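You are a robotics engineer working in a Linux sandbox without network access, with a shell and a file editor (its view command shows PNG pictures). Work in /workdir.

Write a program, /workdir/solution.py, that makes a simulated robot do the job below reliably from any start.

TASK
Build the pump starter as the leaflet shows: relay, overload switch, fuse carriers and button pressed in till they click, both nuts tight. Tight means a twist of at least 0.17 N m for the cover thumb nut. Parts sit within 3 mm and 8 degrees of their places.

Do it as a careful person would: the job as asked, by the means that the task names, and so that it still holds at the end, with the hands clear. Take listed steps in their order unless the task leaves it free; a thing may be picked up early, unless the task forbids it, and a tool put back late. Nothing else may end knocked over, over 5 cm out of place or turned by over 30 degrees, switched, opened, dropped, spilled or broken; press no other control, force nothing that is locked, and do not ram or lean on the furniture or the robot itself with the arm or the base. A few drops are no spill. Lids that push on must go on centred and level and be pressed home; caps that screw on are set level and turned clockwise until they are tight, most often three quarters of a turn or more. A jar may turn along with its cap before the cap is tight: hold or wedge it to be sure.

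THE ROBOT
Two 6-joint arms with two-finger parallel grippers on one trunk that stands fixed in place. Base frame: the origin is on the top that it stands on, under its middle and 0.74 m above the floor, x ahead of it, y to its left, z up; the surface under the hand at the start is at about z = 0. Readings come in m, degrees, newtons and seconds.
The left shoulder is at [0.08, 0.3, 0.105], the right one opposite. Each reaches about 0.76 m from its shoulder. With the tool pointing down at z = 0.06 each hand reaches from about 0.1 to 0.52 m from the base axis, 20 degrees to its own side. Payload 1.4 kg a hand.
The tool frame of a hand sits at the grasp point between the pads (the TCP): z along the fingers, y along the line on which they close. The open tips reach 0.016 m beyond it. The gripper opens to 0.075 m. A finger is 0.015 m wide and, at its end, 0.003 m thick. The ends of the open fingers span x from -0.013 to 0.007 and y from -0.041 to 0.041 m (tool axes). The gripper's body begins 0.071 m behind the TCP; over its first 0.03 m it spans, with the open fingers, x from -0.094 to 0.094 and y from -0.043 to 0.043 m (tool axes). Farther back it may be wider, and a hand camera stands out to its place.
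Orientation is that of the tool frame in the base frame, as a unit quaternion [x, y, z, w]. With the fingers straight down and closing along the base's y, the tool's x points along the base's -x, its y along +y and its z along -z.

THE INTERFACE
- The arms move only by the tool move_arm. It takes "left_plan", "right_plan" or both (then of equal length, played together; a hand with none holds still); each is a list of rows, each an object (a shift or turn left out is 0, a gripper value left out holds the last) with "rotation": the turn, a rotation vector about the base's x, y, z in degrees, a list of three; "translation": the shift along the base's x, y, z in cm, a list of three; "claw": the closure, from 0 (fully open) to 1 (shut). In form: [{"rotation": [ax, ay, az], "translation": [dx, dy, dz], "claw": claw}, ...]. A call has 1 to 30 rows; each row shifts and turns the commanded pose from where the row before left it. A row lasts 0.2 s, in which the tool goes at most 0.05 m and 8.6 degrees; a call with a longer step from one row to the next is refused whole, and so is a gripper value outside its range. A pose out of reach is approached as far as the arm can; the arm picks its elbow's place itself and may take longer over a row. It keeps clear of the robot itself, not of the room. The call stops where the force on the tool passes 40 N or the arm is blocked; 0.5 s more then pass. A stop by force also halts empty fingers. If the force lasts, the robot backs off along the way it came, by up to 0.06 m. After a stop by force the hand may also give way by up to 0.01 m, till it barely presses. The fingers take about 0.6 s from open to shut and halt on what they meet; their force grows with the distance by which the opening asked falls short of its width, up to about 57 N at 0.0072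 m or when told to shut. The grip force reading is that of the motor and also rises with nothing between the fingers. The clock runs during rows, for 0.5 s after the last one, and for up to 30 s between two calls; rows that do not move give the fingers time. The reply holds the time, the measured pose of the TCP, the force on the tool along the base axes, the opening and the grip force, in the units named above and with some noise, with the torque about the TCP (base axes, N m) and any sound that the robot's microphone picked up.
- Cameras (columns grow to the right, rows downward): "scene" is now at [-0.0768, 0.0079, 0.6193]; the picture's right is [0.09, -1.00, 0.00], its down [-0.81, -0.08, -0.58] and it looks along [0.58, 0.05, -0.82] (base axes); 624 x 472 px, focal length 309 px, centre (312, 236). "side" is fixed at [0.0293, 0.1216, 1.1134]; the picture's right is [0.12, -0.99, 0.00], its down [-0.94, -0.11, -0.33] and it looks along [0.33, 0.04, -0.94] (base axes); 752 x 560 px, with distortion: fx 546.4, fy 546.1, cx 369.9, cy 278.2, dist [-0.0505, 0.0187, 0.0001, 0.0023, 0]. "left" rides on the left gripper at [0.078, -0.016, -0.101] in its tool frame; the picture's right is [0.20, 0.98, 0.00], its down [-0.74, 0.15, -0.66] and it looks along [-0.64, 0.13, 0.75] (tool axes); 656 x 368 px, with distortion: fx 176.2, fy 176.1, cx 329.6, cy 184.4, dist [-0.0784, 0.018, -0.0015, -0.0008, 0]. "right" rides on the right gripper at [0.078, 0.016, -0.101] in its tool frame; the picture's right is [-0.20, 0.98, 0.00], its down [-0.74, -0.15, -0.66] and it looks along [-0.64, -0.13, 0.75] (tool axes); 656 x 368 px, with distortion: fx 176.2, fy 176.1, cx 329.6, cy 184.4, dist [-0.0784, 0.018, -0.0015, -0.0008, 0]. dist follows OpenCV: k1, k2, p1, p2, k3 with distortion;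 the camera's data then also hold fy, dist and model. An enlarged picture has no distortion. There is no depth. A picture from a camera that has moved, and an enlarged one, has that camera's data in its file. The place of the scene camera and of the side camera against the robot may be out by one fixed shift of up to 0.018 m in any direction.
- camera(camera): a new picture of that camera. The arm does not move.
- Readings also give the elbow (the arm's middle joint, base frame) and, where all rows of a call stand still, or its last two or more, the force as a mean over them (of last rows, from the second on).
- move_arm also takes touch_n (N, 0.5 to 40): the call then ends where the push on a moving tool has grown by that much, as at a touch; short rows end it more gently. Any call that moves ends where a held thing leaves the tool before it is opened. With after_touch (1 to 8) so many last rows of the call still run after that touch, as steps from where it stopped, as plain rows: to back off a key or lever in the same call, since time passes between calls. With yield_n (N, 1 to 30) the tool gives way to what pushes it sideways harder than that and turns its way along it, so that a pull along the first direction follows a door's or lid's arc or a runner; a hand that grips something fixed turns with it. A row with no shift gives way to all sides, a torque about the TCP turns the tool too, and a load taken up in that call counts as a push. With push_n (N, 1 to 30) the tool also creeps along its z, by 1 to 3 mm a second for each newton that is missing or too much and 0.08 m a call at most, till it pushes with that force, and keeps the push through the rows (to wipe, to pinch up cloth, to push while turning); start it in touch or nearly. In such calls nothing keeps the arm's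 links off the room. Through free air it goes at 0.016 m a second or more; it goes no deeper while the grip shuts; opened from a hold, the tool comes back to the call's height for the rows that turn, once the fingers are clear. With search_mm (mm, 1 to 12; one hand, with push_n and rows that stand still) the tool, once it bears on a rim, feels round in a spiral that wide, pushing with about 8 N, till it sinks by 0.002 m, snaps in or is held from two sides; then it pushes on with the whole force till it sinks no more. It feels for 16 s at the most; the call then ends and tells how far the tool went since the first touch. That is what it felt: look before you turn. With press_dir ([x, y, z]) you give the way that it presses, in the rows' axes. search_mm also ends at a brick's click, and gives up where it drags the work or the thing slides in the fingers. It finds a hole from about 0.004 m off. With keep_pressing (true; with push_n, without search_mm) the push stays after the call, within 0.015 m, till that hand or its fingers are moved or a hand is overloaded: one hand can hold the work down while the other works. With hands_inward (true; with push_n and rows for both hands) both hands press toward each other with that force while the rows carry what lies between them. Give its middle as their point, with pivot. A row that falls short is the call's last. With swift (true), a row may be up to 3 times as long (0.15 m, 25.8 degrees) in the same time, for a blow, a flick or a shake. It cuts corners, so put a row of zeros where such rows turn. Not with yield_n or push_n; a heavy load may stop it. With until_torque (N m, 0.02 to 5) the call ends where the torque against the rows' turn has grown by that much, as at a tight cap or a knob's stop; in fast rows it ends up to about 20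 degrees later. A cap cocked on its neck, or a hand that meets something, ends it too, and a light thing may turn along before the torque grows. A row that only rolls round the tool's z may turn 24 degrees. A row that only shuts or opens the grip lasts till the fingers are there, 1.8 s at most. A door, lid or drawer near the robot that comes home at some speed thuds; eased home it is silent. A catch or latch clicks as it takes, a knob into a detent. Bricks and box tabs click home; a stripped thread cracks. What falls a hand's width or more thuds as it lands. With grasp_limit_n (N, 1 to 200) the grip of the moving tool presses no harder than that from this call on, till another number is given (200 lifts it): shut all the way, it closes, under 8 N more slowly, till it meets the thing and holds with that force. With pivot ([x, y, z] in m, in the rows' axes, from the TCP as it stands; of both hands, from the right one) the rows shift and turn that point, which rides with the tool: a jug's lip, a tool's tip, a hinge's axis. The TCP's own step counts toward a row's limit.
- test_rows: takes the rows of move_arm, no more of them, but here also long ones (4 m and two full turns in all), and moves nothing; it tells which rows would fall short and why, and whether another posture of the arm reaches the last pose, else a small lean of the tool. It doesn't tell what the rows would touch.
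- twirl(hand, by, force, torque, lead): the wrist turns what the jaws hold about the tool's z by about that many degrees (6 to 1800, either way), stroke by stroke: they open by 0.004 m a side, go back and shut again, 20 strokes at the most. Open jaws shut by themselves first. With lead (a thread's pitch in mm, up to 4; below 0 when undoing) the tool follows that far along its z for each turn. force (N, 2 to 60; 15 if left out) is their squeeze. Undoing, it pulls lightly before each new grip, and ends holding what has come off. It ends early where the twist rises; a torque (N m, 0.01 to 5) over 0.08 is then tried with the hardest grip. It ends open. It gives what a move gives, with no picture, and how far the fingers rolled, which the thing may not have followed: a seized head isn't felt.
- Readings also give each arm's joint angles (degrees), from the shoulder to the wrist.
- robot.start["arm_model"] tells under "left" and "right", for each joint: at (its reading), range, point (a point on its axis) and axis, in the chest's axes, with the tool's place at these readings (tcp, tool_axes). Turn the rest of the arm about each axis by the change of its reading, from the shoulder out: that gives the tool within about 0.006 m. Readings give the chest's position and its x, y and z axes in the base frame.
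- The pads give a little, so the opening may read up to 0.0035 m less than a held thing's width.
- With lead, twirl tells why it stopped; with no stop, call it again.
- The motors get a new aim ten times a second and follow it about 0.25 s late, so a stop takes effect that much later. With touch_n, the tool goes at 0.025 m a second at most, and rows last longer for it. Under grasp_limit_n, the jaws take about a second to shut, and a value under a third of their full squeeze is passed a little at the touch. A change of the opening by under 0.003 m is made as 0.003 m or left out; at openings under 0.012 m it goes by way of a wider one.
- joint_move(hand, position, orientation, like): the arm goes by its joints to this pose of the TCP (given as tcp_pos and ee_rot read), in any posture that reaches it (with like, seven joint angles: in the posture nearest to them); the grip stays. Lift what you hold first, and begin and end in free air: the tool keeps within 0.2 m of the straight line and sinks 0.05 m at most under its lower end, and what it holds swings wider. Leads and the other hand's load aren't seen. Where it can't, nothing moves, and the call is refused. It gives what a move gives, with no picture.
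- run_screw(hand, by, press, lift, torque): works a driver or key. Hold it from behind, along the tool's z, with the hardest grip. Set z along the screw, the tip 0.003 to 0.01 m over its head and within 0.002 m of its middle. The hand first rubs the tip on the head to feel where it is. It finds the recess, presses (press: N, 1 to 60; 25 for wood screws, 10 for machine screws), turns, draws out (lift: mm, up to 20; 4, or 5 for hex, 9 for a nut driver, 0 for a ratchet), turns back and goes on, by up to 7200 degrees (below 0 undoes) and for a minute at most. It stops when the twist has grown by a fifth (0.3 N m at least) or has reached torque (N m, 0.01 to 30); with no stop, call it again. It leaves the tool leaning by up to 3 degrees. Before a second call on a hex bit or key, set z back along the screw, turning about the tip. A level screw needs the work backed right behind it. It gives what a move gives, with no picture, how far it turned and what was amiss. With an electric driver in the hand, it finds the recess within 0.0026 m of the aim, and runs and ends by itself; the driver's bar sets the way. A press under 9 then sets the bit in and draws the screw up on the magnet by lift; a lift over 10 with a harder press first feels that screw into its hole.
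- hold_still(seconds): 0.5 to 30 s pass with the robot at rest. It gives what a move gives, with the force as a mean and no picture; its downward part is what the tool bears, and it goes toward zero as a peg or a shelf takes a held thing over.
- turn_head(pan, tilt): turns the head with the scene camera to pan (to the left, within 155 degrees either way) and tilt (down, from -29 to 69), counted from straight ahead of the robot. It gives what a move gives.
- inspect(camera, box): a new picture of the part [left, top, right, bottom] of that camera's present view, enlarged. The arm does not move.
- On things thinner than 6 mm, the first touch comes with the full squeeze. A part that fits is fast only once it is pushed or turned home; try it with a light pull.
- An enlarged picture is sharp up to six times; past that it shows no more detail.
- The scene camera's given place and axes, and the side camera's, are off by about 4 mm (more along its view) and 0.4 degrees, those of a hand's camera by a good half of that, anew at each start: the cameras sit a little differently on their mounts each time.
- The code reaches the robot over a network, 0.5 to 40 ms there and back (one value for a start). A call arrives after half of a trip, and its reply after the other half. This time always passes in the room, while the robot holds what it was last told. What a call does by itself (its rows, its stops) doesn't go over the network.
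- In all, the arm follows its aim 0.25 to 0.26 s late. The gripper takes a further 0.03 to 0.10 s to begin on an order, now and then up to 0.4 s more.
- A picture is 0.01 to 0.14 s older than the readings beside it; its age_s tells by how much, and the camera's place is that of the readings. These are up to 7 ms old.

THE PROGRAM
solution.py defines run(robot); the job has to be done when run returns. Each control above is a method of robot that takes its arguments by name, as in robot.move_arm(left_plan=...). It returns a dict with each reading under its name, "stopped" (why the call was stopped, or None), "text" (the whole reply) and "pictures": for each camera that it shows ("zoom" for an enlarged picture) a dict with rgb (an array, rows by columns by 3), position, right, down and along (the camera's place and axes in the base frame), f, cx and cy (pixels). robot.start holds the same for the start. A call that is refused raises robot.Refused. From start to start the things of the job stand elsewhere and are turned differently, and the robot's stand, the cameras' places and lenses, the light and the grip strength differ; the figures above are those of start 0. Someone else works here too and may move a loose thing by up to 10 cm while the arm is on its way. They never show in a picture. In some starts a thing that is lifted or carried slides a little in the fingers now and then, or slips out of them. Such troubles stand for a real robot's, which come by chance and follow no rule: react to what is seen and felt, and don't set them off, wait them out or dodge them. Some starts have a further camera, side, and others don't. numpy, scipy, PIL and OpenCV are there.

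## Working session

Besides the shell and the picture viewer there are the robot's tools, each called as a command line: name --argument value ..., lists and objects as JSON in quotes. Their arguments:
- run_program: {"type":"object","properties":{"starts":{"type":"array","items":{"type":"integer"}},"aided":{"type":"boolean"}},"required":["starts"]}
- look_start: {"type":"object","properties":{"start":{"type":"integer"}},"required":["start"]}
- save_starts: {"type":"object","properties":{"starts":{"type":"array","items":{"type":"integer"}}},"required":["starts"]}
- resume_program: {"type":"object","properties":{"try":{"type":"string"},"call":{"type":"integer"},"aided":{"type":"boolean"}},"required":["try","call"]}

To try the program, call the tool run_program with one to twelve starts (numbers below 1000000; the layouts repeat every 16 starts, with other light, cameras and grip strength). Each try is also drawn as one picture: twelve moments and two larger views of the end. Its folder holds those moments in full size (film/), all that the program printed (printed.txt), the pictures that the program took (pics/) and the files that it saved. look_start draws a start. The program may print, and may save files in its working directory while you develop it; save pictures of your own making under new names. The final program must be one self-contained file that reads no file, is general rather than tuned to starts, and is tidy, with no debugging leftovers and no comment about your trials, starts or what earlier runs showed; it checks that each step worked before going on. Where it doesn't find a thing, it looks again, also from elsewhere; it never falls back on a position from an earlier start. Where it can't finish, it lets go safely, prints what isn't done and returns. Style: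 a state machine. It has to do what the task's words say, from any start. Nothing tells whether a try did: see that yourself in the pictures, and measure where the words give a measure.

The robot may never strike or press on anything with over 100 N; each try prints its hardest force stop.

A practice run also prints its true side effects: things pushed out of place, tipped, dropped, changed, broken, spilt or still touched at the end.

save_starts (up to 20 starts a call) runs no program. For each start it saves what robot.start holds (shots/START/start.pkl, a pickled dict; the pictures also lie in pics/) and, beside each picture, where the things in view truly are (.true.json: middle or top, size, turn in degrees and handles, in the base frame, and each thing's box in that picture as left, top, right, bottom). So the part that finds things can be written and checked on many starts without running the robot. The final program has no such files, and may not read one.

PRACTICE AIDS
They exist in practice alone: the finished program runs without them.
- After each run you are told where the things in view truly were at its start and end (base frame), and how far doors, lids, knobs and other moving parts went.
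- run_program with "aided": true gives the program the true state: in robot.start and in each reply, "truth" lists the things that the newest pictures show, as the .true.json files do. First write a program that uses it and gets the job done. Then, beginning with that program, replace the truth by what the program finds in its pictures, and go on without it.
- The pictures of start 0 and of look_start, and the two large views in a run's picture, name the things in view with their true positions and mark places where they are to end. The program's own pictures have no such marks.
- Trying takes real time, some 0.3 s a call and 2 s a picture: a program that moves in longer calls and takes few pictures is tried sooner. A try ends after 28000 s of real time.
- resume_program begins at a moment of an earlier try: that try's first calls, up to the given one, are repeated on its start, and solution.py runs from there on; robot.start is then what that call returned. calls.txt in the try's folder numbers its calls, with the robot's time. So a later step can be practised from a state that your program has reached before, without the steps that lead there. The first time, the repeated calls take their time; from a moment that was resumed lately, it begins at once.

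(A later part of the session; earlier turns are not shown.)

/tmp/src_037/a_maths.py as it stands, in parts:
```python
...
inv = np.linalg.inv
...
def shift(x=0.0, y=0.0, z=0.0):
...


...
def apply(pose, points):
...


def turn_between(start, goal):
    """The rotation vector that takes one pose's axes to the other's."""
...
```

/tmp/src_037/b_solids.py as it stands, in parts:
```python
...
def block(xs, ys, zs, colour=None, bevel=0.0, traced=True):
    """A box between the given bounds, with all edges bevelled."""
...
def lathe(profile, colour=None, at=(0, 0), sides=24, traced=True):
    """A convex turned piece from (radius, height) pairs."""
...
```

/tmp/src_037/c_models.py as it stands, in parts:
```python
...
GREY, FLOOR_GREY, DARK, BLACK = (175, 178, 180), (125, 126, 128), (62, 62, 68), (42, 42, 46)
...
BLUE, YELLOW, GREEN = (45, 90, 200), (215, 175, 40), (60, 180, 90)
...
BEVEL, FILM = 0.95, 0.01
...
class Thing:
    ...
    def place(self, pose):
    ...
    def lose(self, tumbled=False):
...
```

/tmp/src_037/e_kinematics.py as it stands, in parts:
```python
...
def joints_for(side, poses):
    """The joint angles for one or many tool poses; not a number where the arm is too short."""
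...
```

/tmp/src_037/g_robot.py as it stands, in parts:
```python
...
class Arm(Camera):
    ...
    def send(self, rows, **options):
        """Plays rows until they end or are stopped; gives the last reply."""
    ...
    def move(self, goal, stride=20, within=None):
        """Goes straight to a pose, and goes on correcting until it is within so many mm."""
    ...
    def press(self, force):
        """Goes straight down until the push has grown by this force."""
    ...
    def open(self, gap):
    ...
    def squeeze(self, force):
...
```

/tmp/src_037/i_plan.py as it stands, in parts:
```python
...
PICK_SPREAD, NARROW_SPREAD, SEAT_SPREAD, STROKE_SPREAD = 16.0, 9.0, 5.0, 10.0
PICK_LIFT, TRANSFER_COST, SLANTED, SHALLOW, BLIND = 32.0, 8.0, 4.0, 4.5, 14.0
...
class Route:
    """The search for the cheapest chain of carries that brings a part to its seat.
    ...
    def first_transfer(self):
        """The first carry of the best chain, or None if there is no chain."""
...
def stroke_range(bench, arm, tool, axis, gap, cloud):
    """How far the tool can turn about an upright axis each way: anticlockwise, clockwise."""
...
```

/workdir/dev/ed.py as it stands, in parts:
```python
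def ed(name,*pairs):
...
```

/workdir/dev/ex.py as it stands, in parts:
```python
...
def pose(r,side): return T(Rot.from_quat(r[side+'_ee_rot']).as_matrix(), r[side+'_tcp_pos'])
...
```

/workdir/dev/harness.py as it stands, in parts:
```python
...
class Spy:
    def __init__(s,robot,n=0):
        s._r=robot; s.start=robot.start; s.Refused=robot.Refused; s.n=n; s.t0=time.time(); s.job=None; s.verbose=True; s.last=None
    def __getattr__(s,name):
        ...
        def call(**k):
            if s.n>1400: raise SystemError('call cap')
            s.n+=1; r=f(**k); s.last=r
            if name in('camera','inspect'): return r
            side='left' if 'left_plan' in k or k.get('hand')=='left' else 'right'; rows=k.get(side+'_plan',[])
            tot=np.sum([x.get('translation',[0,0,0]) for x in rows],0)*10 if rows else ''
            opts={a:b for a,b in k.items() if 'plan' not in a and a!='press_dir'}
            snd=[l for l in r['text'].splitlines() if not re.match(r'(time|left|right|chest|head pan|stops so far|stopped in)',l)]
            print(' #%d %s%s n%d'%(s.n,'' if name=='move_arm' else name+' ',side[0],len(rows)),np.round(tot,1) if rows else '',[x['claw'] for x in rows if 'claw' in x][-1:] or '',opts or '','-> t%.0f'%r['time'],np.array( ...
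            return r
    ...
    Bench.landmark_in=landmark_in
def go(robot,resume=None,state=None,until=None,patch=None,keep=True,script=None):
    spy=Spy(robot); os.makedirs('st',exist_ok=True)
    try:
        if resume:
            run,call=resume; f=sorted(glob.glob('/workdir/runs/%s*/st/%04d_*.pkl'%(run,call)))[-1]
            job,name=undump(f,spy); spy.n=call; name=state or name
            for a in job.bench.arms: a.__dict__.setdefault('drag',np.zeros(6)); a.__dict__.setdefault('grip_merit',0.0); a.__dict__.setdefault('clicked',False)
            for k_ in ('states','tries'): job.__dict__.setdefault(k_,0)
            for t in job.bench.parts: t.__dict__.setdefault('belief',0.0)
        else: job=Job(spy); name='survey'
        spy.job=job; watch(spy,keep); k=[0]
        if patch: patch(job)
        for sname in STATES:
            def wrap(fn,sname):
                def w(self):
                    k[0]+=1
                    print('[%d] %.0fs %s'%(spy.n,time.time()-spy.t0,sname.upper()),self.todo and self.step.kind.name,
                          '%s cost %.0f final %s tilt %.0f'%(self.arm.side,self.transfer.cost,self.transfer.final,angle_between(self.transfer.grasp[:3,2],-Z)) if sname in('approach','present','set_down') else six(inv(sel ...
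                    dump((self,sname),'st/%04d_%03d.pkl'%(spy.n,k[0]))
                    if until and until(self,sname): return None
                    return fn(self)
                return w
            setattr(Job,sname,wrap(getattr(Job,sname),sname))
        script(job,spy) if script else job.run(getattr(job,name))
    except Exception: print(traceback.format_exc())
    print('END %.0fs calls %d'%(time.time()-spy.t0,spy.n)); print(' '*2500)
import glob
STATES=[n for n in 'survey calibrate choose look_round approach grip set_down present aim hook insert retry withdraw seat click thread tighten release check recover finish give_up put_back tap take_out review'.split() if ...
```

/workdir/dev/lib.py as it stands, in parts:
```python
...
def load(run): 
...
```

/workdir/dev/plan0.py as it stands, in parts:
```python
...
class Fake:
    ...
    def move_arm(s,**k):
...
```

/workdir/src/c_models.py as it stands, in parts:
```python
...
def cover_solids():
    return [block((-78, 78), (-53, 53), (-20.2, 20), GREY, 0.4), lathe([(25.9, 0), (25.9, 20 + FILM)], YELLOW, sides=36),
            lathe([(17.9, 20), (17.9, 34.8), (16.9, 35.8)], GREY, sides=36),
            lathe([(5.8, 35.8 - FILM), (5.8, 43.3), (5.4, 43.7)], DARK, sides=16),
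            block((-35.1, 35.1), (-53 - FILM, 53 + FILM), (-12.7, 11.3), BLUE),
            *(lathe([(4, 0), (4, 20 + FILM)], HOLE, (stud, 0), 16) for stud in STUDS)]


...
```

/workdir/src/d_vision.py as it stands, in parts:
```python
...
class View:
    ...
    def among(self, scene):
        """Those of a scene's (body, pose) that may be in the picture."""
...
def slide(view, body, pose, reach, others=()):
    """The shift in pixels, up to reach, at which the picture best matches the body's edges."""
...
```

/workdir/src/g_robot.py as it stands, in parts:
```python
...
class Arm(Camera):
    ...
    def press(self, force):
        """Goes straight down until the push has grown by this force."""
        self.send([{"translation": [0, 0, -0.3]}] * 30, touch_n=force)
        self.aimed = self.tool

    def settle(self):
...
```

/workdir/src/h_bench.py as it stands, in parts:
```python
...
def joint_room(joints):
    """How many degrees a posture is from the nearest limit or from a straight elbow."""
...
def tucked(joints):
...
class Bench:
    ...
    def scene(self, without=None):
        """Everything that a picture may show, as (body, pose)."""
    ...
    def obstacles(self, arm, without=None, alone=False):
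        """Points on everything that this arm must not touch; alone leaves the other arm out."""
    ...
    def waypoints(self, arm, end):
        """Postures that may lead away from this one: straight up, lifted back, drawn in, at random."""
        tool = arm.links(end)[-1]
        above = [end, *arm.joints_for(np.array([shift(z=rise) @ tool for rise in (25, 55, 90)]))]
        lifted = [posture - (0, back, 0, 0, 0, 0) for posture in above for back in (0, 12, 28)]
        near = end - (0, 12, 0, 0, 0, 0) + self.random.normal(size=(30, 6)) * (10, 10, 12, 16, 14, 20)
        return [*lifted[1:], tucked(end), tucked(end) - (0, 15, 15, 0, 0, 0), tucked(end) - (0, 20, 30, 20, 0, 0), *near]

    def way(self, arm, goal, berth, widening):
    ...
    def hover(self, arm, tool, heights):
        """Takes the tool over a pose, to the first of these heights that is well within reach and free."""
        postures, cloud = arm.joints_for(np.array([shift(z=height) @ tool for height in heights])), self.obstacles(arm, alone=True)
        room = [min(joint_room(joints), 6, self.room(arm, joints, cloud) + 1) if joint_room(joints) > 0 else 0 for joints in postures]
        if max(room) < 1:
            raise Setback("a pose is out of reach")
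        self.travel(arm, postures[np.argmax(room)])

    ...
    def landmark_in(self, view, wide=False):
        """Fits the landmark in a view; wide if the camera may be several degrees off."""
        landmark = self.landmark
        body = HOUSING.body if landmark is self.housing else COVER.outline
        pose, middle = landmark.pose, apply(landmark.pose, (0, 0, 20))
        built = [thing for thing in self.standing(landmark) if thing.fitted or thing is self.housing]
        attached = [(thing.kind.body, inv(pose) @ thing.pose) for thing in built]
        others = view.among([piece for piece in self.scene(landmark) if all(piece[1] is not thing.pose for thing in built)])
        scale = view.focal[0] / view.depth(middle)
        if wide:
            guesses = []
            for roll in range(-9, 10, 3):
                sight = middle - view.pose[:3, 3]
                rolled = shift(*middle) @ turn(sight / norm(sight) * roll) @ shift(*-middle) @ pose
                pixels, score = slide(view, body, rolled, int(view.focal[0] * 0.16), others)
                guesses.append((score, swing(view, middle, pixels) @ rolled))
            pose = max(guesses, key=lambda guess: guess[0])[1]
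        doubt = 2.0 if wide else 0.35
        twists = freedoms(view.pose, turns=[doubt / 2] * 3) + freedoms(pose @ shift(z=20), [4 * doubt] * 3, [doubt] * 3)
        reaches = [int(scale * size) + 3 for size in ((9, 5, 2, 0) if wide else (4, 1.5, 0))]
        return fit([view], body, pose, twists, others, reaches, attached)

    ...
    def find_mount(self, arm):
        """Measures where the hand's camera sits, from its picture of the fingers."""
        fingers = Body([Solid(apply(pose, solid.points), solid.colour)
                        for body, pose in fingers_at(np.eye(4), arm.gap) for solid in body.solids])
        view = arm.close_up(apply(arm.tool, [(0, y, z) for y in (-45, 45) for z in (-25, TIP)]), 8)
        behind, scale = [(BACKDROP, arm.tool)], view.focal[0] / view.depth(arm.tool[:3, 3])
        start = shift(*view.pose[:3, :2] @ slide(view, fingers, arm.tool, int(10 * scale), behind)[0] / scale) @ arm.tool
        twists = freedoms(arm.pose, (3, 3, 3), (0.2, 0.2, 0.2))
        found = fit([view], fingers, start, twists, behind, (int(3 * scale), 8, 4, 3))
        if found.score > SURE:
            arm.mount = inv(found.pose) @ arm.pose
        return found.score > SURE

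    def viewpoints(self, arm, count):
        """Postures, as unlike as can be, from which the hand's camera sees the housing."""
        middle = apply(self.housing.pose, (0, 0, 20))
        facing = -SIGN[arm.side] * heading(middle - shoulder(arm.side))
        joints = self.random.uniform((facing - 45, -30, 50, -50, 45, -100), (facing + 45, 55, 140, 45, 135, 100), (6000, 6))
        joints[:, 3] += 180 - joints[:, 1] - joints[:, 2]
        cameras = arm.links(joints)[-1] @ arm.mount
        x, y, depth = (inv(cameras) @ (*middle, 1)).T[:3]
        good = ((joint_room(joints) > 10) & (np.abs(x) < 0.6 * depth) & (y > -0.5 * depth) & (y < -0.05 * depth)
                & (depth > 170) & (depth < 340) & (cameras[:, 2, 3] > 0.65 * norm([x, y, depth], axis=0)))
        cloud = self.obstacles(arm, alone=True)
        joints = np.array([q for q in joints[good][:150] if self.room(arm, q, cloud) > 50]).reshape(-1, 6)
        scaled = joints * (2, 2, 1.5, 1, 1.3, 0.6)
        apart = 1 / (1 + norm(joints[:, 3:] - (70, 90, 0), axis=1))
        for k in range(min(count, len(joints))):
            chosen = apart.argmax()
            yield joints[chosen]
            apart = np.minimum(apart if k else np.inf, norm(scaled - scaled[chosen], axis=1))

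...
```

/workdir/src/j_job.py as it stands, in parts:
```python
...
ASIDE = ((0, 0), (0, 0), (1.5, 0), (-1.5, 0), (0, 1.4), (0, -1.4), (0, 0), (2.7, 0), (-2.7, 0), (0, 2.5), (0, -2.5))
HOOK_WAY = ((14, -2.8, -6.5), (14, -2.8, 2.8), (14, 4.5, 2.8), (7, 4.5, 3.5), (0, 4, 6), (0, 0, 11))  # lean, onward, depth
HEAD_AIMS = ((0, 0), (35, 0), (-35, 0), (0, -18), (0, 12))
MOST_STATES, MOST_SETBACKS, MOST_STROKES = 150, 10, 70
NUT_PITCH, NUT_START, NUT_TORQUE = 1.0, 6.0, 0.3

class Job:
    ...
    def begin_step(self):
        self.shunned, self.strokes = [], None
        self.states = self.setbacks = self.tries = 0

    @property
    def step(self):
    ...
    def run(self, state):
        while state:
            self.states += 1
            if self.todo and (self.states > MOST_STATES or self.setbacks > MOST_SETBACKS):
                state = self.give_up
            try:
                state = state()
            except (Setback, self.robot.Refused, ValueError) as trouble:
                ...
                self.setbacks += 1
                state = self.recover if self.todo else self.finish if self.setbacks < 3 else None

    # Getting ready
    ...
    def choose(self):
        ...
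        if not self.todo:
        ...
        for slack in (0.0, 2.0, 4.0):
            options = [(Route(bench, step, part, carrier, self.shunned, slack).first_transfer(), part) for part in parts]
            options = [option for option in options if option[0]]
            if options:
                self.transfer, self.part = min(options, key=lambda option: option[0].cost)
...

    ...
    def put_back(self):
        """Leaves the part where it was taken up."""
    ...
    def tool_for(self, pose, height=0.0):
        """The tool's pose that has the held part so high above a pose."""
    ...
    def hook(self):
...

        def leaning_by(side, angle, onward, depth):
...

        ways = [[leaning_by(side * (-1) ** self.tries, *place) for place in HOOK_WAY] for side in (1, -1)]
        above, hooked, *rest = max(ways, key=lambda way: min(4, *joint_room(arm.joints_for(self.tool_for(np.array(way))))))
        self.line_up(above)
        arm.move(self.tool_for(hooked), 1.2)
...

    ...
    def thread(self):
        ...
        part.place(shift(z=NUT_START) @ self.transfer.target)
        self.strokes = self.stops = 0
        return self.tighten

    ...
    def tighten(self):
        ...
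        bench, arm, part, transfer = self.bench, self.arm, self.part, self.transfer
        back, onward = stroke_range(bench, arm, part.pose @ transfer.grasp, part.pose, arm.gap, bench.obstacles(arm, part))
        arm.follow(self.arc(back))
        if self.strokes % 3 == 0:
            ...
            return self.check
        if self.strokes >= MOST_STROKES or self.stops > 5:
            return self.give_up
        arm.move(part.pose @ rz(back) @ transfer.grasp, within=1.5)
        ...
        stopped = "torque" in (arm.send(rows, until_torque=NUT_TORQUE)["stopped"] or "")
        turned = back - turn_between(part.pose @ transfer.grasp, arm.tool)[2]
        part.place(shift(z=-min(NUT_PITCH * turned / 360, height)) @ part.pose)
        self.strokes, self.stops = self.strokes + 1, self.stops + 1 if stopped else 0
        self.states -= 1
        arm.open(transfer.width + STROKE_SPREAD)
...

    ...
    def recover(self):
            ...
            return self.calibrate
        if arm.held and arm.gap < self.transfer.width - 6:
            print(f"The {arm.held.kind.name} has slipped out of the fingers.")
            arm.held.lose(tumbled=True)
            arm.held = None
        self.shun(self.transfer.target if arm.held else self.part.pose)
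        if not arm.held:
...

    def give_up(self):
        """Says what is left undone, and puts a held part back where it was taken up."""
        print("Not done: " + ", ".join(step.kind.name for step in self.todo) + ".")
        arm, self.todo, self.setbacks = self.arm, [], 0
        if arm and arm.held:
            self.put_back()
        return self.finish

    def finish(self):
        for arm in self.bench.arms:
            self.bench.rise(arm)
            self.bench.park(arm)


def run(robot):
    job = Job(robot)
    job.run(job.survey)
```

View /workdir/runs/038_start51/film.png

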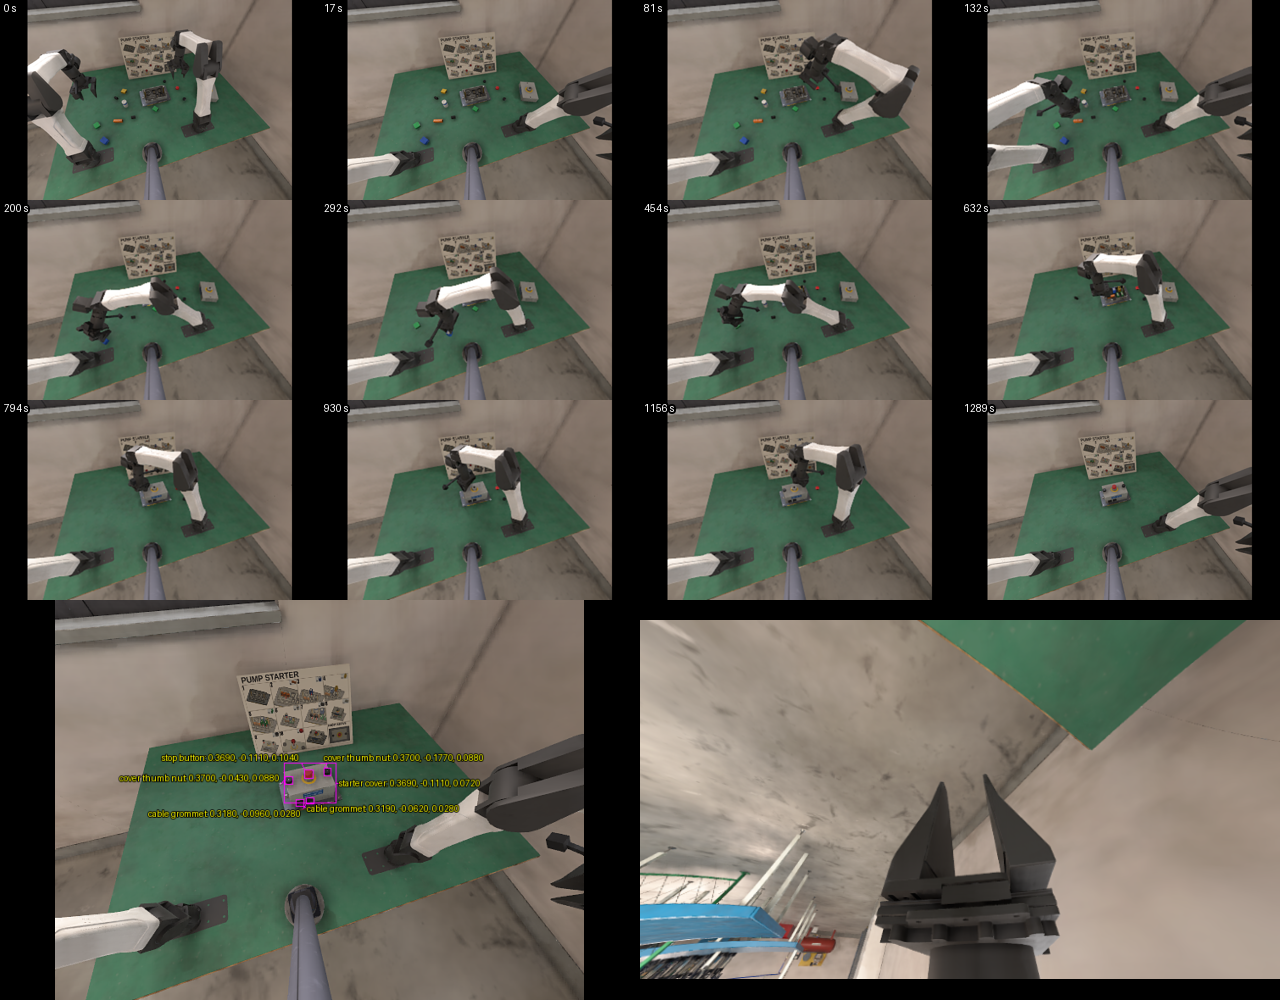

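```bash
cd /workdir; ls runs/038_start51/pics | head -8; ls runs/038_start51/pics | tail -64 | grep png | tr '\n' ' '; cat runs/038_start51/pics/$(ls runs/038_start51/pics | grep json | tail -1); echo; grep -v move_arm runs/038_start51/calls.txt | tail -45 | tr '\n' ';'; cat mont.py
```

```text
000_left.json
000_left.png
000_right.json
000_right.png
000_scene.json
000_scene.png
000_side.json
000_side.png
582_zoom.png 586_right.png 587_zoom.png 595_right.png 596_zoom.png 597_zoom.png 598_zoom.png 599_zoom.png 600_zoom.png 603_right.png 604_zoom.png 610_zoom.png 612_zoom.png 613_zoom.png 615_zoom.png 616_zoom.png 623_zoom.png 642_zoom.png 662_zoom.png 684_zoom.png 702_zoom.png 714_zoom.png 715_zoom.png 718_right.png 719_zoom.png 726_zoom.png 728_zoom.png 729_zoom.png 733_zoom.png 734_zoom.png 744_zoom.png 745_zoom.png {"position": [0.2699, -0.1025, 0.2246], "right": [0.1489, 0.9882, 0.0367], "down": [0.617, -0.1219, 0.7774], "along": [0.7727, -0.0931, -0.6279], "f": 1033.0, "cx": 307.0, "cy": 382.6, "age_s": 0.133}
431 758.4 s camera;432 758.4 s inspect;437 763.4 s inspect;439 767.2 s inspect;440 767.4 s inspect;442 768.5 s inspect;443 768.5 s inspect;450 778.9 s inspect;468 823.3 s inspect;485 866.0 s inspect;501 908.0 s inspect;520 957.0 s inspect;532 972.9 s inspect;533 973.0 s inspect;536 992.2 s camera;537 992.2 s inspect;545 1000.4 s camera;546 1000.6 s inspect;547 1000.7 s inspect;548 1000.9 s inspect;549 1001.0 s inspect;550 1001.1 s inspect;553 1018.1 s camera;554 1018.1 s inspect;560 1023.8 s inspect;562 1029.0 s inspect;563 1029.1 s inspect;565 1030.7 s inspect;566 1030.7 s inspect;572 1040.6 s inspect;591 1088.2 s inspect;610 1136.2 s inspect;631 1181.7 s inspect;648 1233.2 s inspect;660 1248.0 s inspect;661 1248.2 s inspect;664 1254.2 s camera;665 1254.2 s inspect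;672 1260.6 s inspect;674 1264.1 s inspect;675 1264.2 s inspect;679 1267.0 s inspect;680 1267.1 s inspect;690 1281.1 s inspect;691 1281.2 s inspect;import sys, cv2, numpy as np
# usage: mont.py cols scale files...
cols=int(sys.argv[1]); sc=float(sys.argv[2]); fs=sys.argv[3:]
ims=[cv2.imread(f) for f in fs]
h,w=ims[0].shape[:2]; h=int(h*sc); w=int(w*sc)
out=[]
for f,im in zip(fs,ims):
    s=min(w/im.shape[1],h/im.shape[0])
    im=cv2.resize(im,None,fx=s,fy=s,interpolation=cv2.INTER_AREA if s<1 else cv2.INTER_CUBIC)
    c=np.zeros((h,w,3),np.uint8); c[:im.shape[0],:im.shape[1]]=im[:h,:w]
    cv2.putText(c,f.split('/')[-1][:-4],(3,12),0,0.45,(0,255,255),1); out.append(c)
while len(out)%cols: out.append(np.zeros((h,w,3),np.uint8))
cv2.imwrite('/tmp/a.png',np.vstack([np.hstack(out[i:i+cols]) for i in range(0,len(out),cols)]))
```

```bash
cd /workdir/runs/038_start51/pics; python ../../../mont.py 4 0.45 586_right.png 587_zoom.png 595_right.png 596_zoom.png 597_zoom.png 600_zoom.png 603_right.png 604_zoom.png; sed -n 534,556p ../calls.txt | tr '\n' ';'
```

```text
534 986.8 s move_arm;535 992.2 s move_arm;536 992.2 s camera;537 992.2 s inspect;538 993.4 s move_arm;539 994.7 s move_arm;540 995.5 s move_arm;541 996.2 s move_arm;542 997.7 s move_arm;543 998.6 s move_arm;544 1000.4 s move_arm;545 1000.4 s camera;546 1000.6 s inspect;547 1000.7 s inspect;548 1000.9 s inspect;549 1001.0 s inspect;550 1001.1 s inspect;551 1014.8 s move_arm;552 1018.1 s move_arm;553 1018.1 s camera;554 1018.1 s inspect;555 1019.2 s move_arm;556 1020.5 s move_arm;
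```

View /tmp/a.png

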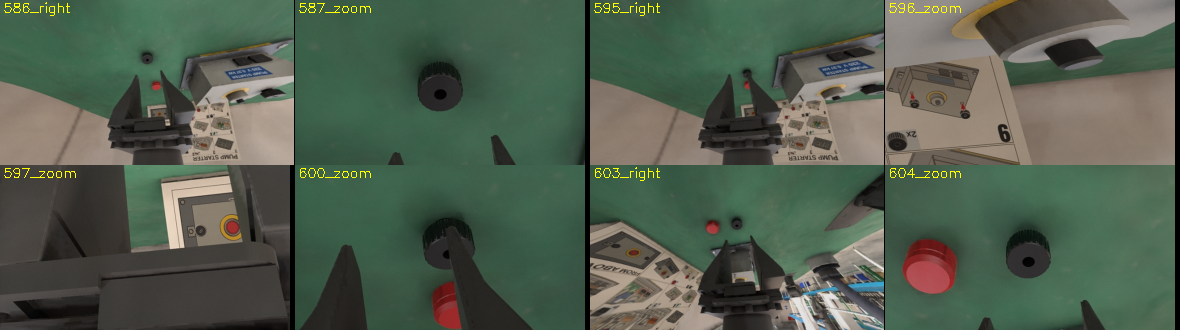

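```bash
cd /workdir/runs/038_start53; grep -v move_arm calls.txt | tail -75 | awk '{printf "%s:%s:%s ",$1,int($2),substr($4,1,1)}'; echo; ls pics | grep png | tail -75 | tr '\n' ' '; cd ../038_start48;  echo; echo; grep -v move_arm calls.txt | awk '{printf "%s:%s ",$1,substr($4,1,1)}' | cut -c1-1800
```

```text
329:550:c 330:550:i 337:557:i 339:563:i 340:563:i 344:566:i 345:566:i 355:583:i 356:584:i 359:589:c 360:589:i 365:595:i 367:599:i 368:599:i 371:602:i 372:602:i 381:618:i 382:619:i 388:640:c 389:640:i 394:645:i 396:651:c 397:651:i 402:657:i 408:675:c 409:675:i 418:683:i 420:687:i 421:687:i 425:691:i 426:691:i 434:702:i 435:703:i 438:728:c 439:728:i 445:734:i 448:744:i 449:744:i 451:746:i 452:746:i 457:755:i 475:790:i 492:824:i 509:860:i 526:895:i 544:935:i 563:976:i 571:983:i 572:983:i 577:1008:c 578:1008:i 584:1014:i 586:1018:i 587:1019:i 589:1021:i 590:1021:i 602:1036:i 618:1064:i 635:1096:i 651:1126:i 676:1167:i 695:1201:i 714:1235:i 738:1287:i 751:1298:i 752:1298:i 757:1317:c 758:1317:i 763:1322:i 765:1327:i 766:1327:i 770:1330:i 771:1330:i 781:1344:i 782:1344:i 
369_left.png 370_zoom.png 377_zoom.png 380_zoom.png 381_zoom.png 385_zoom.png 386_zoom.png 396_zoom.png 397_zoom.png 400_left.png 401_zoom.png 407_zoom.png 409_zoom.png 410_zoom.png 413_zoom.png 414_zoom.png 423_zoom.png 424_zoom.png 431_right.png 432_zoom.png 437_zoom.png 439_right.png 440_zoom.png 445_zoom.png 452_left.png 453_zoom.png 462_zoom.png 464_zoom.png 465_zoom.png 469_zoom.png 470_zoom.png 479_zoom.png 480_zoom.png 483_left.png 484_zoom.png 490_zoom.png 494_zoom.png 495_zoom.png 497_zoom.png 498_zoom.png 503_zoom.png 522_zoom.png 539_zoom.png 557_zoom.png 575_zoom.png 594_zoom.png 614_zoom.png 622_zoom.png 623_zoom.png 628_right.png 629_zoom.png 635_zoom.png 638_zoom.png 639_zoom.png 641_zoom.png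 642_zoom.png 654_zoom.png 670_zoom.png 688_zoom.png 704_zoom.png 730_zoom.png 750_zoom.png 769_zoom.png 794_zoom.png 807_zoom.png 808_zoom.png 813_left.png 814_zoom.png 819_zoom.png 821_zoom.png 822_zoom.png 827_zoom.png 828_zoom.png 838_zoom.png 839_zoom.png 

1:c 2:c 3:c 6:c 7:i 8:i 9:i 10:i 11:i 12:t 13:c 14:c 15:i 16:i 17:c 18:c 19:i 20:i 21:i 22:i 23:i 24:i 25:i 26:i 27:i 28:i 29:i 30:i 31:i 33:i 35:i 37:i 40:i 42:i 44:i 45:i 50:i 52:i 54:i 56:i 58:i 60:i 65:c 66:i 71:i 73:i 74:i 77:i 78:i 86:i 87:i 90:c 91:i 92:i 97:i 99:c 100:i 105:i 108:c 109:i 114:i 116:c 117:i 122:i 125:c 126:i 131:i 133:i 134:i 138:i 139:i 149:i 150:i 153:c 154:i 160:i 162:c 163:i 168:i 171:c 172:i 177:i 179:i 180:i 183:i 184:i 191:i 192:i 195:c 196:i 201:i 203:c 204:i 209:i 213:c 214:i 219:i 221:c 222:i 227:i 230:c 231:i 236:i 238:c 239:i 244:i 247:c 248:i 253:i 255:i 256:i 262:i 263:i 271:i 272:i 275:c 276:i 283:c 284:i 287:c 288:i 296:i 298:c 299:i 304:i 307:c 308:i 313:i 315:c 316:i 321:i 327:c 328:i 335:i 337:i 338:i 341:i 342:i 347:i 348:i 360:i 361:i 366:c 367:i 372:i 374:i 375:i 379:i 380:i 391:i 392:i 395:c 396:i 401:i 403:i 404:i 407:i 408:i 422:i 423:i 426:c 427:i 430:c 431:i 436:i 438:i 439:i 442:i 443:i 453:i 454:i 457:c 458:i 464:i 466:i 467:i 470:i 471:i 481:i 482:i 485:c 486:i 491:i 493:i 494:i 496:i 497:i 504:i 520:i 538:i 554:i 573:i 586:i 587:i 592:c 593:i 599:i 601:i 602:i 604:i 605:i 616:i 632:i 648:i 664:i 681:i 698:i 714:i 735:i 751:i 768:i 785:i 803:i 819:i 835:i 851:i 867:i 886:i 905:i 921:i 933:i 934:i 939:c 940:i 946:i 948:i 949:i 953:i 954:i 960:i 961:i 
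```

```bash
cd /workdir/runs/038_start53/pics; python ../../../mont.py 4 0.42 641_zoom.png 654_zoom.png 670_zoom.png 688_zoom.png 704_zoom.png 730_zoom.png 750_zoom.png 794_zoom.png; for i in 654 670 688 704 730 750 769 794; do cut -c1-140 ${i}_zoom.json; echo; done; sed -n 648,678p ../calls.txt | awk '{printf "%s:%s:%s ",$1,$2,substr($4,1,1)}'
```

```text
{"position": [0.3867, -0.0017, 0.1509], "right": [-0.9956, -0.0732, 0.0594], "down": [0.039, 0.2534, 0.9665], "along": [-0.0858, 0.9646, -0.

{"position": [0.3902, -0.0032, 0.1484], "right": [-0.9962, -0.0684, 0.0553], "down": [0.0379, 0.2341, 0.9715], "along": [-0.0794, 0.9698, -0

{"position": [0.3892, -0.0043, 0.1452], "right": [-0.9963, -0.0636, 0.058], "down": [0.0417, 0.2323, 0.9718], "along": [-0.0752, 0.9706, -0.

{"position": [0.4107, 0.0016, 0.1457], "right": [-0.9678, -0.2466, 0.0512], "down": [-0.0109, 0.2444, 0.9696], "along": [-0.2516, 0.9379, -0

{"position": [0.4106, 0.0005, 0.1466], "right": [-0.968, -0.247, 0.0452], "down": [-0.0135, 0.2311, 0.9729], "along": [-0.2507, 0.9411, -0.2

{"position": [0.4081, 0.0011, 0.1457], "right": [-0.9715, -0.2325, 0.0456], "down": [-0.0151, 0.253, 0.9673], "along": [-0.2364, 0.9391, -0.

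{"position": [0.4113, -0.0007, 0.1409], "right": [-0.9705, -0.2375, 0.0417], "down": [-0.0162, 0.2366, 0.9714], "along": [-0.2406, 0.9421, -

{"position": [0.4123, 0.0029, 0.1453], "right": [-0.9653, -0.256, 0.051], "down": [-0.0148, 0.2492, 0.9683], "along": [-0.2606, 0.934, -0.24

648:1122.0:m 649:1123.0:m 650:1126.5:m 651:1126.6:i 652:1127.4:m 653:1128.2:m 654:1129.1:m 655:1133.8:m 656:1134.8:m 657:1138.4:m 658:1139.1:m 659:1139.8:m 660:1140.6:m 661:1141.3:m 662:1142.2:m 663:1143.1:m 664:1147.4:m 665:1148.4:m 666:1152.1:m 667:1152.8:m 668:1153.6:m 669:1154.3:m 670:1155.0:m 671:1156.0:m 672:1157.1:m 673:1162.7:m 674:1163.6:m 675:1167.2:m 676:1167.2:i 677:1168.1:m 678:1169.2:m 
```

View /tmp/a.png

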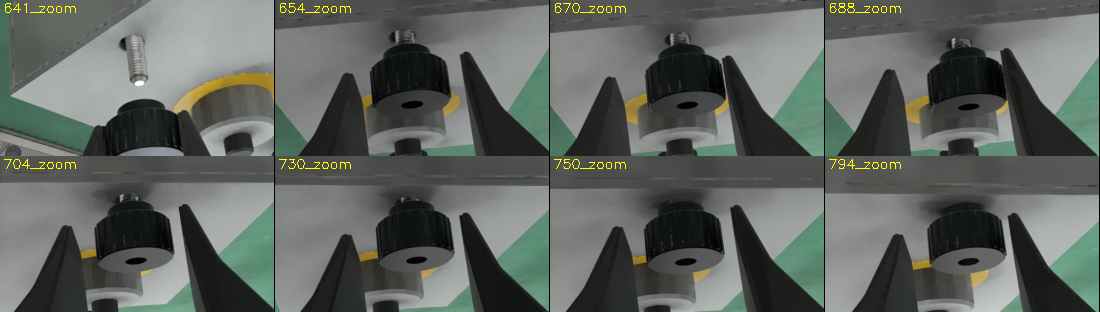

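```bash
cd /workdir; grep -l slipped runs/*/printed.txt; grep -h "heard" runs/0[23]*/printed.txt | grep -o "heard.*" | sed 's/[0-9.]\+//g' | sort | uniq -c | sort -rn | head; for r in 024 025 026 027 028 029 030 031 032 034 035 036; do for d in runs/${r}_*; do echo "$d: $(grep -A6 'go(robot' $d/solution.py | tr '\n' ' ' | cut -c1-150)"; break; done; done; cat dev.sh; cat dev/ed.py dev/t8.py
```

```text
    146 heard: snap
      1 heard: pop
runs/024_start0:     go(robot,resume=('023',101),script=script) 
runs/025_start0:     go(robot,resume=('023',101),script=script) 
runs/026_start0:     go(robot,resume=('023',101),script=script) 
runs/027_start0:     go(robot,resume=('023',86),state='choose',patch=patch,until=lambda j,n:n=='insert') 
runs/028_start0:     go(robot,resume=('027',102),script=script) 
runs/029_start2: 
runs/030_start0: def run(robot): go(robot) 
runs/031_start16: def run(robot): go(robot) 
runs/032_start3: 
runs/034_start26: def run(robot): go(robot,resume=('033_start26',558),script=script) 
runs/035_start26: def run(robot): go(robot,resume=('033_start26',558),script=script) 
runs/036_start24: def run(robot): go(robot,resume=('033_start24',398),script=script) 
#!/bin/bash
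# dev.sh 'args of go' : writes the dev stub
cat > /workdir/solution.py <<P
import sys; sys.path.insert(0,'/workdir/dev')
from harness import *
$2
def run(robot): go(robot${1:+,$1})
P
def ed(name,*pairs):
    import glob
    p=glob.glob('/workdir/src/%s*.py'%name)[0]; s=open(p).read()
    for a,b in zip(pairs[::2],pairs[1::2]):
        assert s.count(a)==1,(s.count(a),a)
        s=s.replace(a,b)
    open(p,'w').write(s)
from harness import *
def state_before(run,text,nth=0):
    L=open(glob.glob('/workdir/runs/%s/printed.txt'%run)[0]).read().splitlines(); i=[k for k,l in enumerate(L) if text in l][nth]
    k=sum(l.startswith('[') for l in L[:i]); return glob.glob('/workdir/runs/%s/st/*_%03d.pkl'%(run,k))[0]
def replan(f):
    job,name=undump(f); t=time.time()
    try: s=job.choose().__name__; T=job.transfer; print(f[14:],job.step.kind.name,'->',s,T.arm.side,'cost %.0f'%T.cost,'final',T.final,'spread',T.spread,'slack',T.slack,'tip z %.1f'%apply(job.part.pose@T.grasp,Z*TIP)[2],'%.0fs'%(time.time()-t))
    except Setback as e: print(f,e)
if __name__=='__main__':
  for run in sys.argv[1:]: replan(state_before(run,'there is no way to bring'))grep: runs/029_start2/solution.py: No such file or directory
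```

```bash
cd /workdir/dev; python - <<'E'
from ed import ed
ed('c_','''    return [block((-78, 78), (-53, 53), (-20.2, 20), GREY, 0.4), lathe([(25.9, 0), (25.9, 20 + FILM)], YELLOW, sides=36),
''','''    return [block((-78, 78), (-53, 53), (-20.2, 20), GREY, 0.4),
            lathe([(25.9, 0), (25.9, 20 + FILM)], YELLOW, sides=36),
''')
ed('h_','''        return [*lifted[1:], tucked(end), tucked(end) - (0, 15, 15, 0, 0, 0), tucked(end) - (0, 20, 30, 20, 0, 0), *near]
''','''        drawn_in = tucked(end) - [(0, 0, 0, 0, 0, 0), (0, 15, 15, 0, 0, 0), (0, 20, 30, 20, 0, 0)]
        return [*lifted[1:], *drawn_in, *near]
''',
'''        postures, cloud = arm.joints_for(np.array([shift(z=height) @ tool for height in heights])), self.obstacles(arm, alone=True)
        room = [min(joint_room(joints), 6, self.room(arm, joints, cloud) + 1) if joint_room(joints) > 0 else 0 for joints in postures]
''','''        postures = arm.joints_for(np.array([shift(z=height) @ tool for height in heights]))
        cloud = self.obstacles(arm, alone=True)
        room = [min(joint_room(joints), 6, self.room(arm, joints, cloud) + 1) if joint_room(joints) > 0 else 0
                for joints in postures]
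''',
'''        others = view.among([piece for piece in self.scene(landmark) if all(piece[1] is not thing.pose for thing in built)])
''','''        others = view.among([(other, place) for other, place in self.scene(landmark)
                             if all(place is not thing.pose for thing in built)])
''',
'''        start = shift(*view.pose[:3, :2] @ slide(view, fingers, arm.tool, int(10 * scale), behind)[0] / scale) @ arm.tool
''','''        pixels = slide(view, fingers, arm.tool, int(10 * scale), behind)[0]
        start = shift(*view.pose[:3, :2] @ pixels / scale) @ arm.tool
''',
'''        joints = self.random.uniform((facing - 45, -30, 50, -50, 45, -100), (facing + 45, 55, 140, 45, 135, 100), (6000, 6))
''','''        low, high = (facing - 45, -30, 50, -50, 45, -100), (facing + 45, 55, 140, 45, 135, 100)
        joints = self.random.uniform(low, high, (6000, 6))
''')
ed('j_','''HOOK_WAY = ((14, -2.8, -6.5), (14, -2.8, 2.8), (14, 4.5, 2.8), (7, 4.5, 3.5), (0, 4, 6), (0, 0, 11))  # lean, onward, depth
''','''# How a grommet goes into its notch: its lean, and how far onward and how deep its first corner is.
HOOK_WAY = ((14, -2.8, -6.5), (14, -2.8, 2.8), (14, 4.5, 2.8), (7, 4.5, 3.5), (0, 4, 6), (0, 0, 11))
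''',
'''MOST_STATES, MOST_SETBACKS, MOST_STROKES = 150, 10, 70
''','''MOST_STATES, MOST_SETBACKS, MOST_STROKES, MOST_TURNS = 150, 10, 120, 12
''',
'''        self.states = self.setbacks = self.tries = 0
''','''        self.states = self.setbacks = self.tries = self.stops = self.turns = 0
''',
'''                state = self.recover if self.todo else self.finish if self.setbacks < 3 else None
''','''                state = self.recover if self.todo else self.let_go if self.setbacks < 5 else None
''',
'''            options = [(Route(bench, step, part, carrier, self.shunned, slack).first_transfer(), part) for part in parts]
            options = [option for option in options if option[0]]
''','''            transfers = [Route(bench, step, part, carrier, self.shunned, slack).first_transfer() for part in parts]
            options = [(transfer, part) for transfer, part in zip(transfers, parts) if transfer]
''',
'''        ways = [[leaning_by(side * (-1) ** self.tries, *place) for place in HOOK_WAY] for side in (1, -1)]
        above, hooked, *rest = max(ways, key=lambda way: min(4, *joint_room(arm.joints_for(self.tool_for(np.array(way))))))
''','''        ways = np.array([[leaning_by(side * (-1) ** self.tries, *place) for place in HOOK_WAY] for side in (1, -1)])
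        above, hooked, *rest = max(ways, key=lambda way: min(4, *joint_room(arm.joints_for(self.tool_for(way)))))
''',
'''        self.strokes = self.stops = 0
''','''        self.strokes = self.stops = self.turns = 0
''',
'''        back, onward = stroke_range(bench, arm, part.pose @ transfer.grasp, part.pose, arm.gap, bench.obstacles(arm, part))
''','''        cloud = bench.obstacles(arm, part)
        back, onward = stroke_range(bench, arm, part.pose @ transfer.grasp, part.pose, arm.gap, cloud)
''',
'''        if self.strokes >= MOST_STROKES or self.stops > 5:
''','''        if self.strokes >= MOST_STROKES or self.turns > MOST_TURNS or self.stops > 5:
''',
'''        turned = back - turn_between(part.pose @ transfer.grasp, arm.tool)[2]
        part.place(shift(z=-min(NUT_PITCH * turned / 360, height)) @ part.pose)
        self.strokes, self.stops = self.strokes + 1, self.stops + 1 if stopped else 0
''','''        turns = (back - turn_between(part.pose @ transfer.grasp, arm.tool)[2]) / 360
        part.place(shift(z=-min(NUT_PITCH * turns, height)) @ part.pose)
        self.strokes, self.turns, self.stops = self.strokes + 1, self.turns + turns, self.stops + 1 if stopped else 0
''',
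'''        if arm.held and arm.gap < self.transfer.width - 6:
            print(f"The {arm.held.kind.name} has slipped out of the fingers.")
            arm.held.lose(tumbled=True)
            arm.held = None
''','''        if arm.held:
            arm.squeeze(arm.held.kind.squeeze)
            if arm.gap < self.transfer.width - 6:
                print(f"The {arm.held.kind.name} has slipped out of the fingers.")
                arm.held.lose(tumbled=True)
                arm.held = None
''',
'''        """Says what is left undone, and puts a held part back where it was taken up."""
        print("Not done: " + ", ".join(step.kind.name for step in self.todo) + ".")
        arm, self.todo, self.setbacks = self.arm, [], 0
        if arm and arm.held:
            self.put_back()
        return self.finish
''','''        print("Not done: " + ", ".join(step.kind.name for step in self.todo) + ".")
        self.todo, self.setbacks = [], 0
        return self.let_go

    def let_go(self):
        """Puts a held part back where it was taken up or, failing that, down on what is under it."""
        arm = self.arm
        if arm and arm.held and self.setbacks < 2:
            self.put_back()
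        elif arm and arm.held:
            any(arm.press(6) for _ in range(4))
            arm.open(arm.gap + SEAT_SPREAD)
            arm.held = None
            arm.move(shift(z=PICK_LIFT) @ arm.tool, 10)
        return self.finish
''')
ed('g_','''        """Goes straight down until the push has grown by this force."""
        self.send([{"translation": [0, 0, -0.3]}] * 30, touch_n=force)
        self.aimed = self.tool
''','''        """Goes straight down until the push has grown by this force; tells whether it has."""
        stopped = self.send([{"translation": [0, 0, -0.3]}] * 30, touch_n=force)["stopped"]
        self.aimed = self.tool
        return bool(stopped)
''')
s=open('harness.py').read()
s=s.replace('''            s.n+=1; r=f(**k); s.last=r
''','''            if s.meddle and name=='move_arm':
                r=s.meddle(s,k)
                if r: return r
            s.n+=1; r=f(**k); s.last=r
''').replace("s.verbose=True;","s.verbose=True; s.meddle=None;")
s=s.replace("def go(robot,resume=None,state=None,until=None,patch=None,keep=True,script=None):\n    spy=Spy(robot);","""def dropper(seed,chance,where='mat',kinds=None):
    rng=np.random.default_rng(seed); plan={}
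    def meddle(s,k):
        job=s.job; arm=job.arm
        if not job.todo or not arm or not arm.held or len(k)!=1: return
        key=len(job.todo)
        if key not in plan: plan[key]=rng.random()<chance and (not kinds or arm.held.kind in kinds)
        rows=k[arm.side+'_plan'] if arm.side+'_plan' in k else []
        if not plan[key] or len(rows)<4: return
        P=(arm.tool@arm.grip)[:3,3]+np.cumsum([r.get('translation',[0,0,0]) for r in rows],0)*10
        H=apply(inv(job.bench.housing.pose),P); over=(abs(H[:,0])<125)&(abs(H[:,1])<90)
        far=(abs(H[:,0])>125+arm.held.kind.radius)|(abs(H[:,1])>90+arm.held.kind.radius)
        ok=np.flatnonzero((far if where=='mat' else over)&(P[:,2]>50))
        if not len(ok): return
        i=rng.choice(ok); plan[key]=False; s.meddle=None
        print('  STAGED DROP',arm.held.kind.name,P[i].round(),H[i].round())
        s.move_arm(**{arm.side+'_plan':rows[:i+1]})
        s.move_arm(**{arm.side+'_plan':[{'claw':float(max(0,1-(arm.gap+8)/75))}]})
        r=dict(s.move_arm(**{arm.side+'_plan':[{'claw':1.0}]})); s.meddle=meddle
        r['stopped']='the held thing left the tool'; return r
    return meddle
def go(robot,resume=None,state=None,until=None,patch=None,keep=True,script=None,meddle=None):
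    print(os.getcwd()); spy=Spy(robot); spy.meddle=meddle;""")
s=s.replace("give_up put_back","give_up let_go put_back")
open('harness.py','w').write(s)
E
cd ..; awk 'length>120 {print FILENAME":"FNR": "length}' src/*.py; cat dev/lib.py | head -20; ls shots | tr '\n' ' '
```

```text
import glob as _g, pickle, time, sys, os, json
for _f in sorted(_g.glob('/workdir/src/*.py')):
    exec(compile(open(_f).read(),_f,'exec'))
np.set_printoptions(precision=2,suppress=True,linewidth=170)
def draw(view,items,others=(),scale=1,im=None):
    if im is None:
        im=np.ascontiguousarray(view.rgb[...,::-1]); im=(255*(im/255.)**0.8).astype(np.uint8)
        im=cv2.resize(im,None,fx=scale,fy=scale,interpolation=cv2.INTER_CUBIC)
    for k,(b,p) in enumerate(items):
        e=Edges(view,b,p,[x for j,x in enumerate(items) if j!=k]+list(others))
        if not len(e): continue
        o,l=e.candidates(3); _,c=assign(o,l,np.zeros(len(e)),1.0)
        for (u,v),ci in zip((e.pixels+.5)*scale-.5,c):
            cv2.circle(im,(int(u*16),int(v*16)),12 if scale>1 else 6,(0,255,255) if ci>.5 else (0,0,255),-1,cv2.LINE_AA,4)
    return im
def sheet(ims,cols,path='/tmp/a.png',sc=1):
    h=max(i.shape[0] for i in ims); w=max(i.shape[1] for i in ims)
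    out=[cv2.copyMakeBorder(i,0,h-i.shape[0],0,w-i.shape[1],0) for i in ims]
    while len(out)%cols: out.append(np.zeros((h,w,3),np.uint8))
    im=np.vstack([np.hstack(out[i:i+cols]) for i in range(0,len(out),cols)])
0 1 10 11 12 13 14 15 2 3 4 5 6 7 8 9 
```

save_starts --starts '[48,53]'

```text
shots/48: start.pkl, pics/000_scene.true.json, pics/000_right.true.json, pics/000_left.true.json, pics/000_side.true.json
shots/53: start.pkl, pics/000_scene.true.json, pics/000_right.true.json, pics/000_left.true.json, pics/000_side.true.json
```

```bash
cd /workdir/dev; python - <<'E'
from ed import ed
ed('j_','''            any(arm.press(6) for _ in range(4))
''','''            for _ in range(4):
                if arm.press(6):
                    break
''')
import pickle
for s in (48,53): print(pickle.load(open('/workdir/shots/%d/start.pkl'%s,'rb'))['left_tcp_pos'])
E
cd ..; T=$(python -c "
import pickle
print([list(pickle.load(open('/workdir/shots/%d/start.pkl'%s,'rb'))['left_tcp_pos']) for s in (48,53)])"); ./dev.sh "meddle=meddler(robot)" "def meddler(robot):
    p=np.array(robot.start['left_tcp_pos'])
    if min(norm(p-np.array($T),axis=1))<0.0006: return None
    return dropper(int(abs(p.sum())*1e4),0.4)"; cat solution.py
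```

```text
[0.3935, 0.2966, 0.1239]
[0.3975, 0.2967, 0.1096]
import sys; sys.path.insert(0,'/workdir/dev')
from harness import *
def meddler(robot):
    p=np.array(robot.start['left_tcp_pos'])
    if min(norm(p-np.array([[0.3935, 0.2966, 0.1239], [0.3975, 0.2967, 0.1096]]),axis=1))<0.0006: return None
    return dropper(int(abs(p.sum())*1e4),0.4)
def run(robot): go(robot,meddle=meddler(robot))
```

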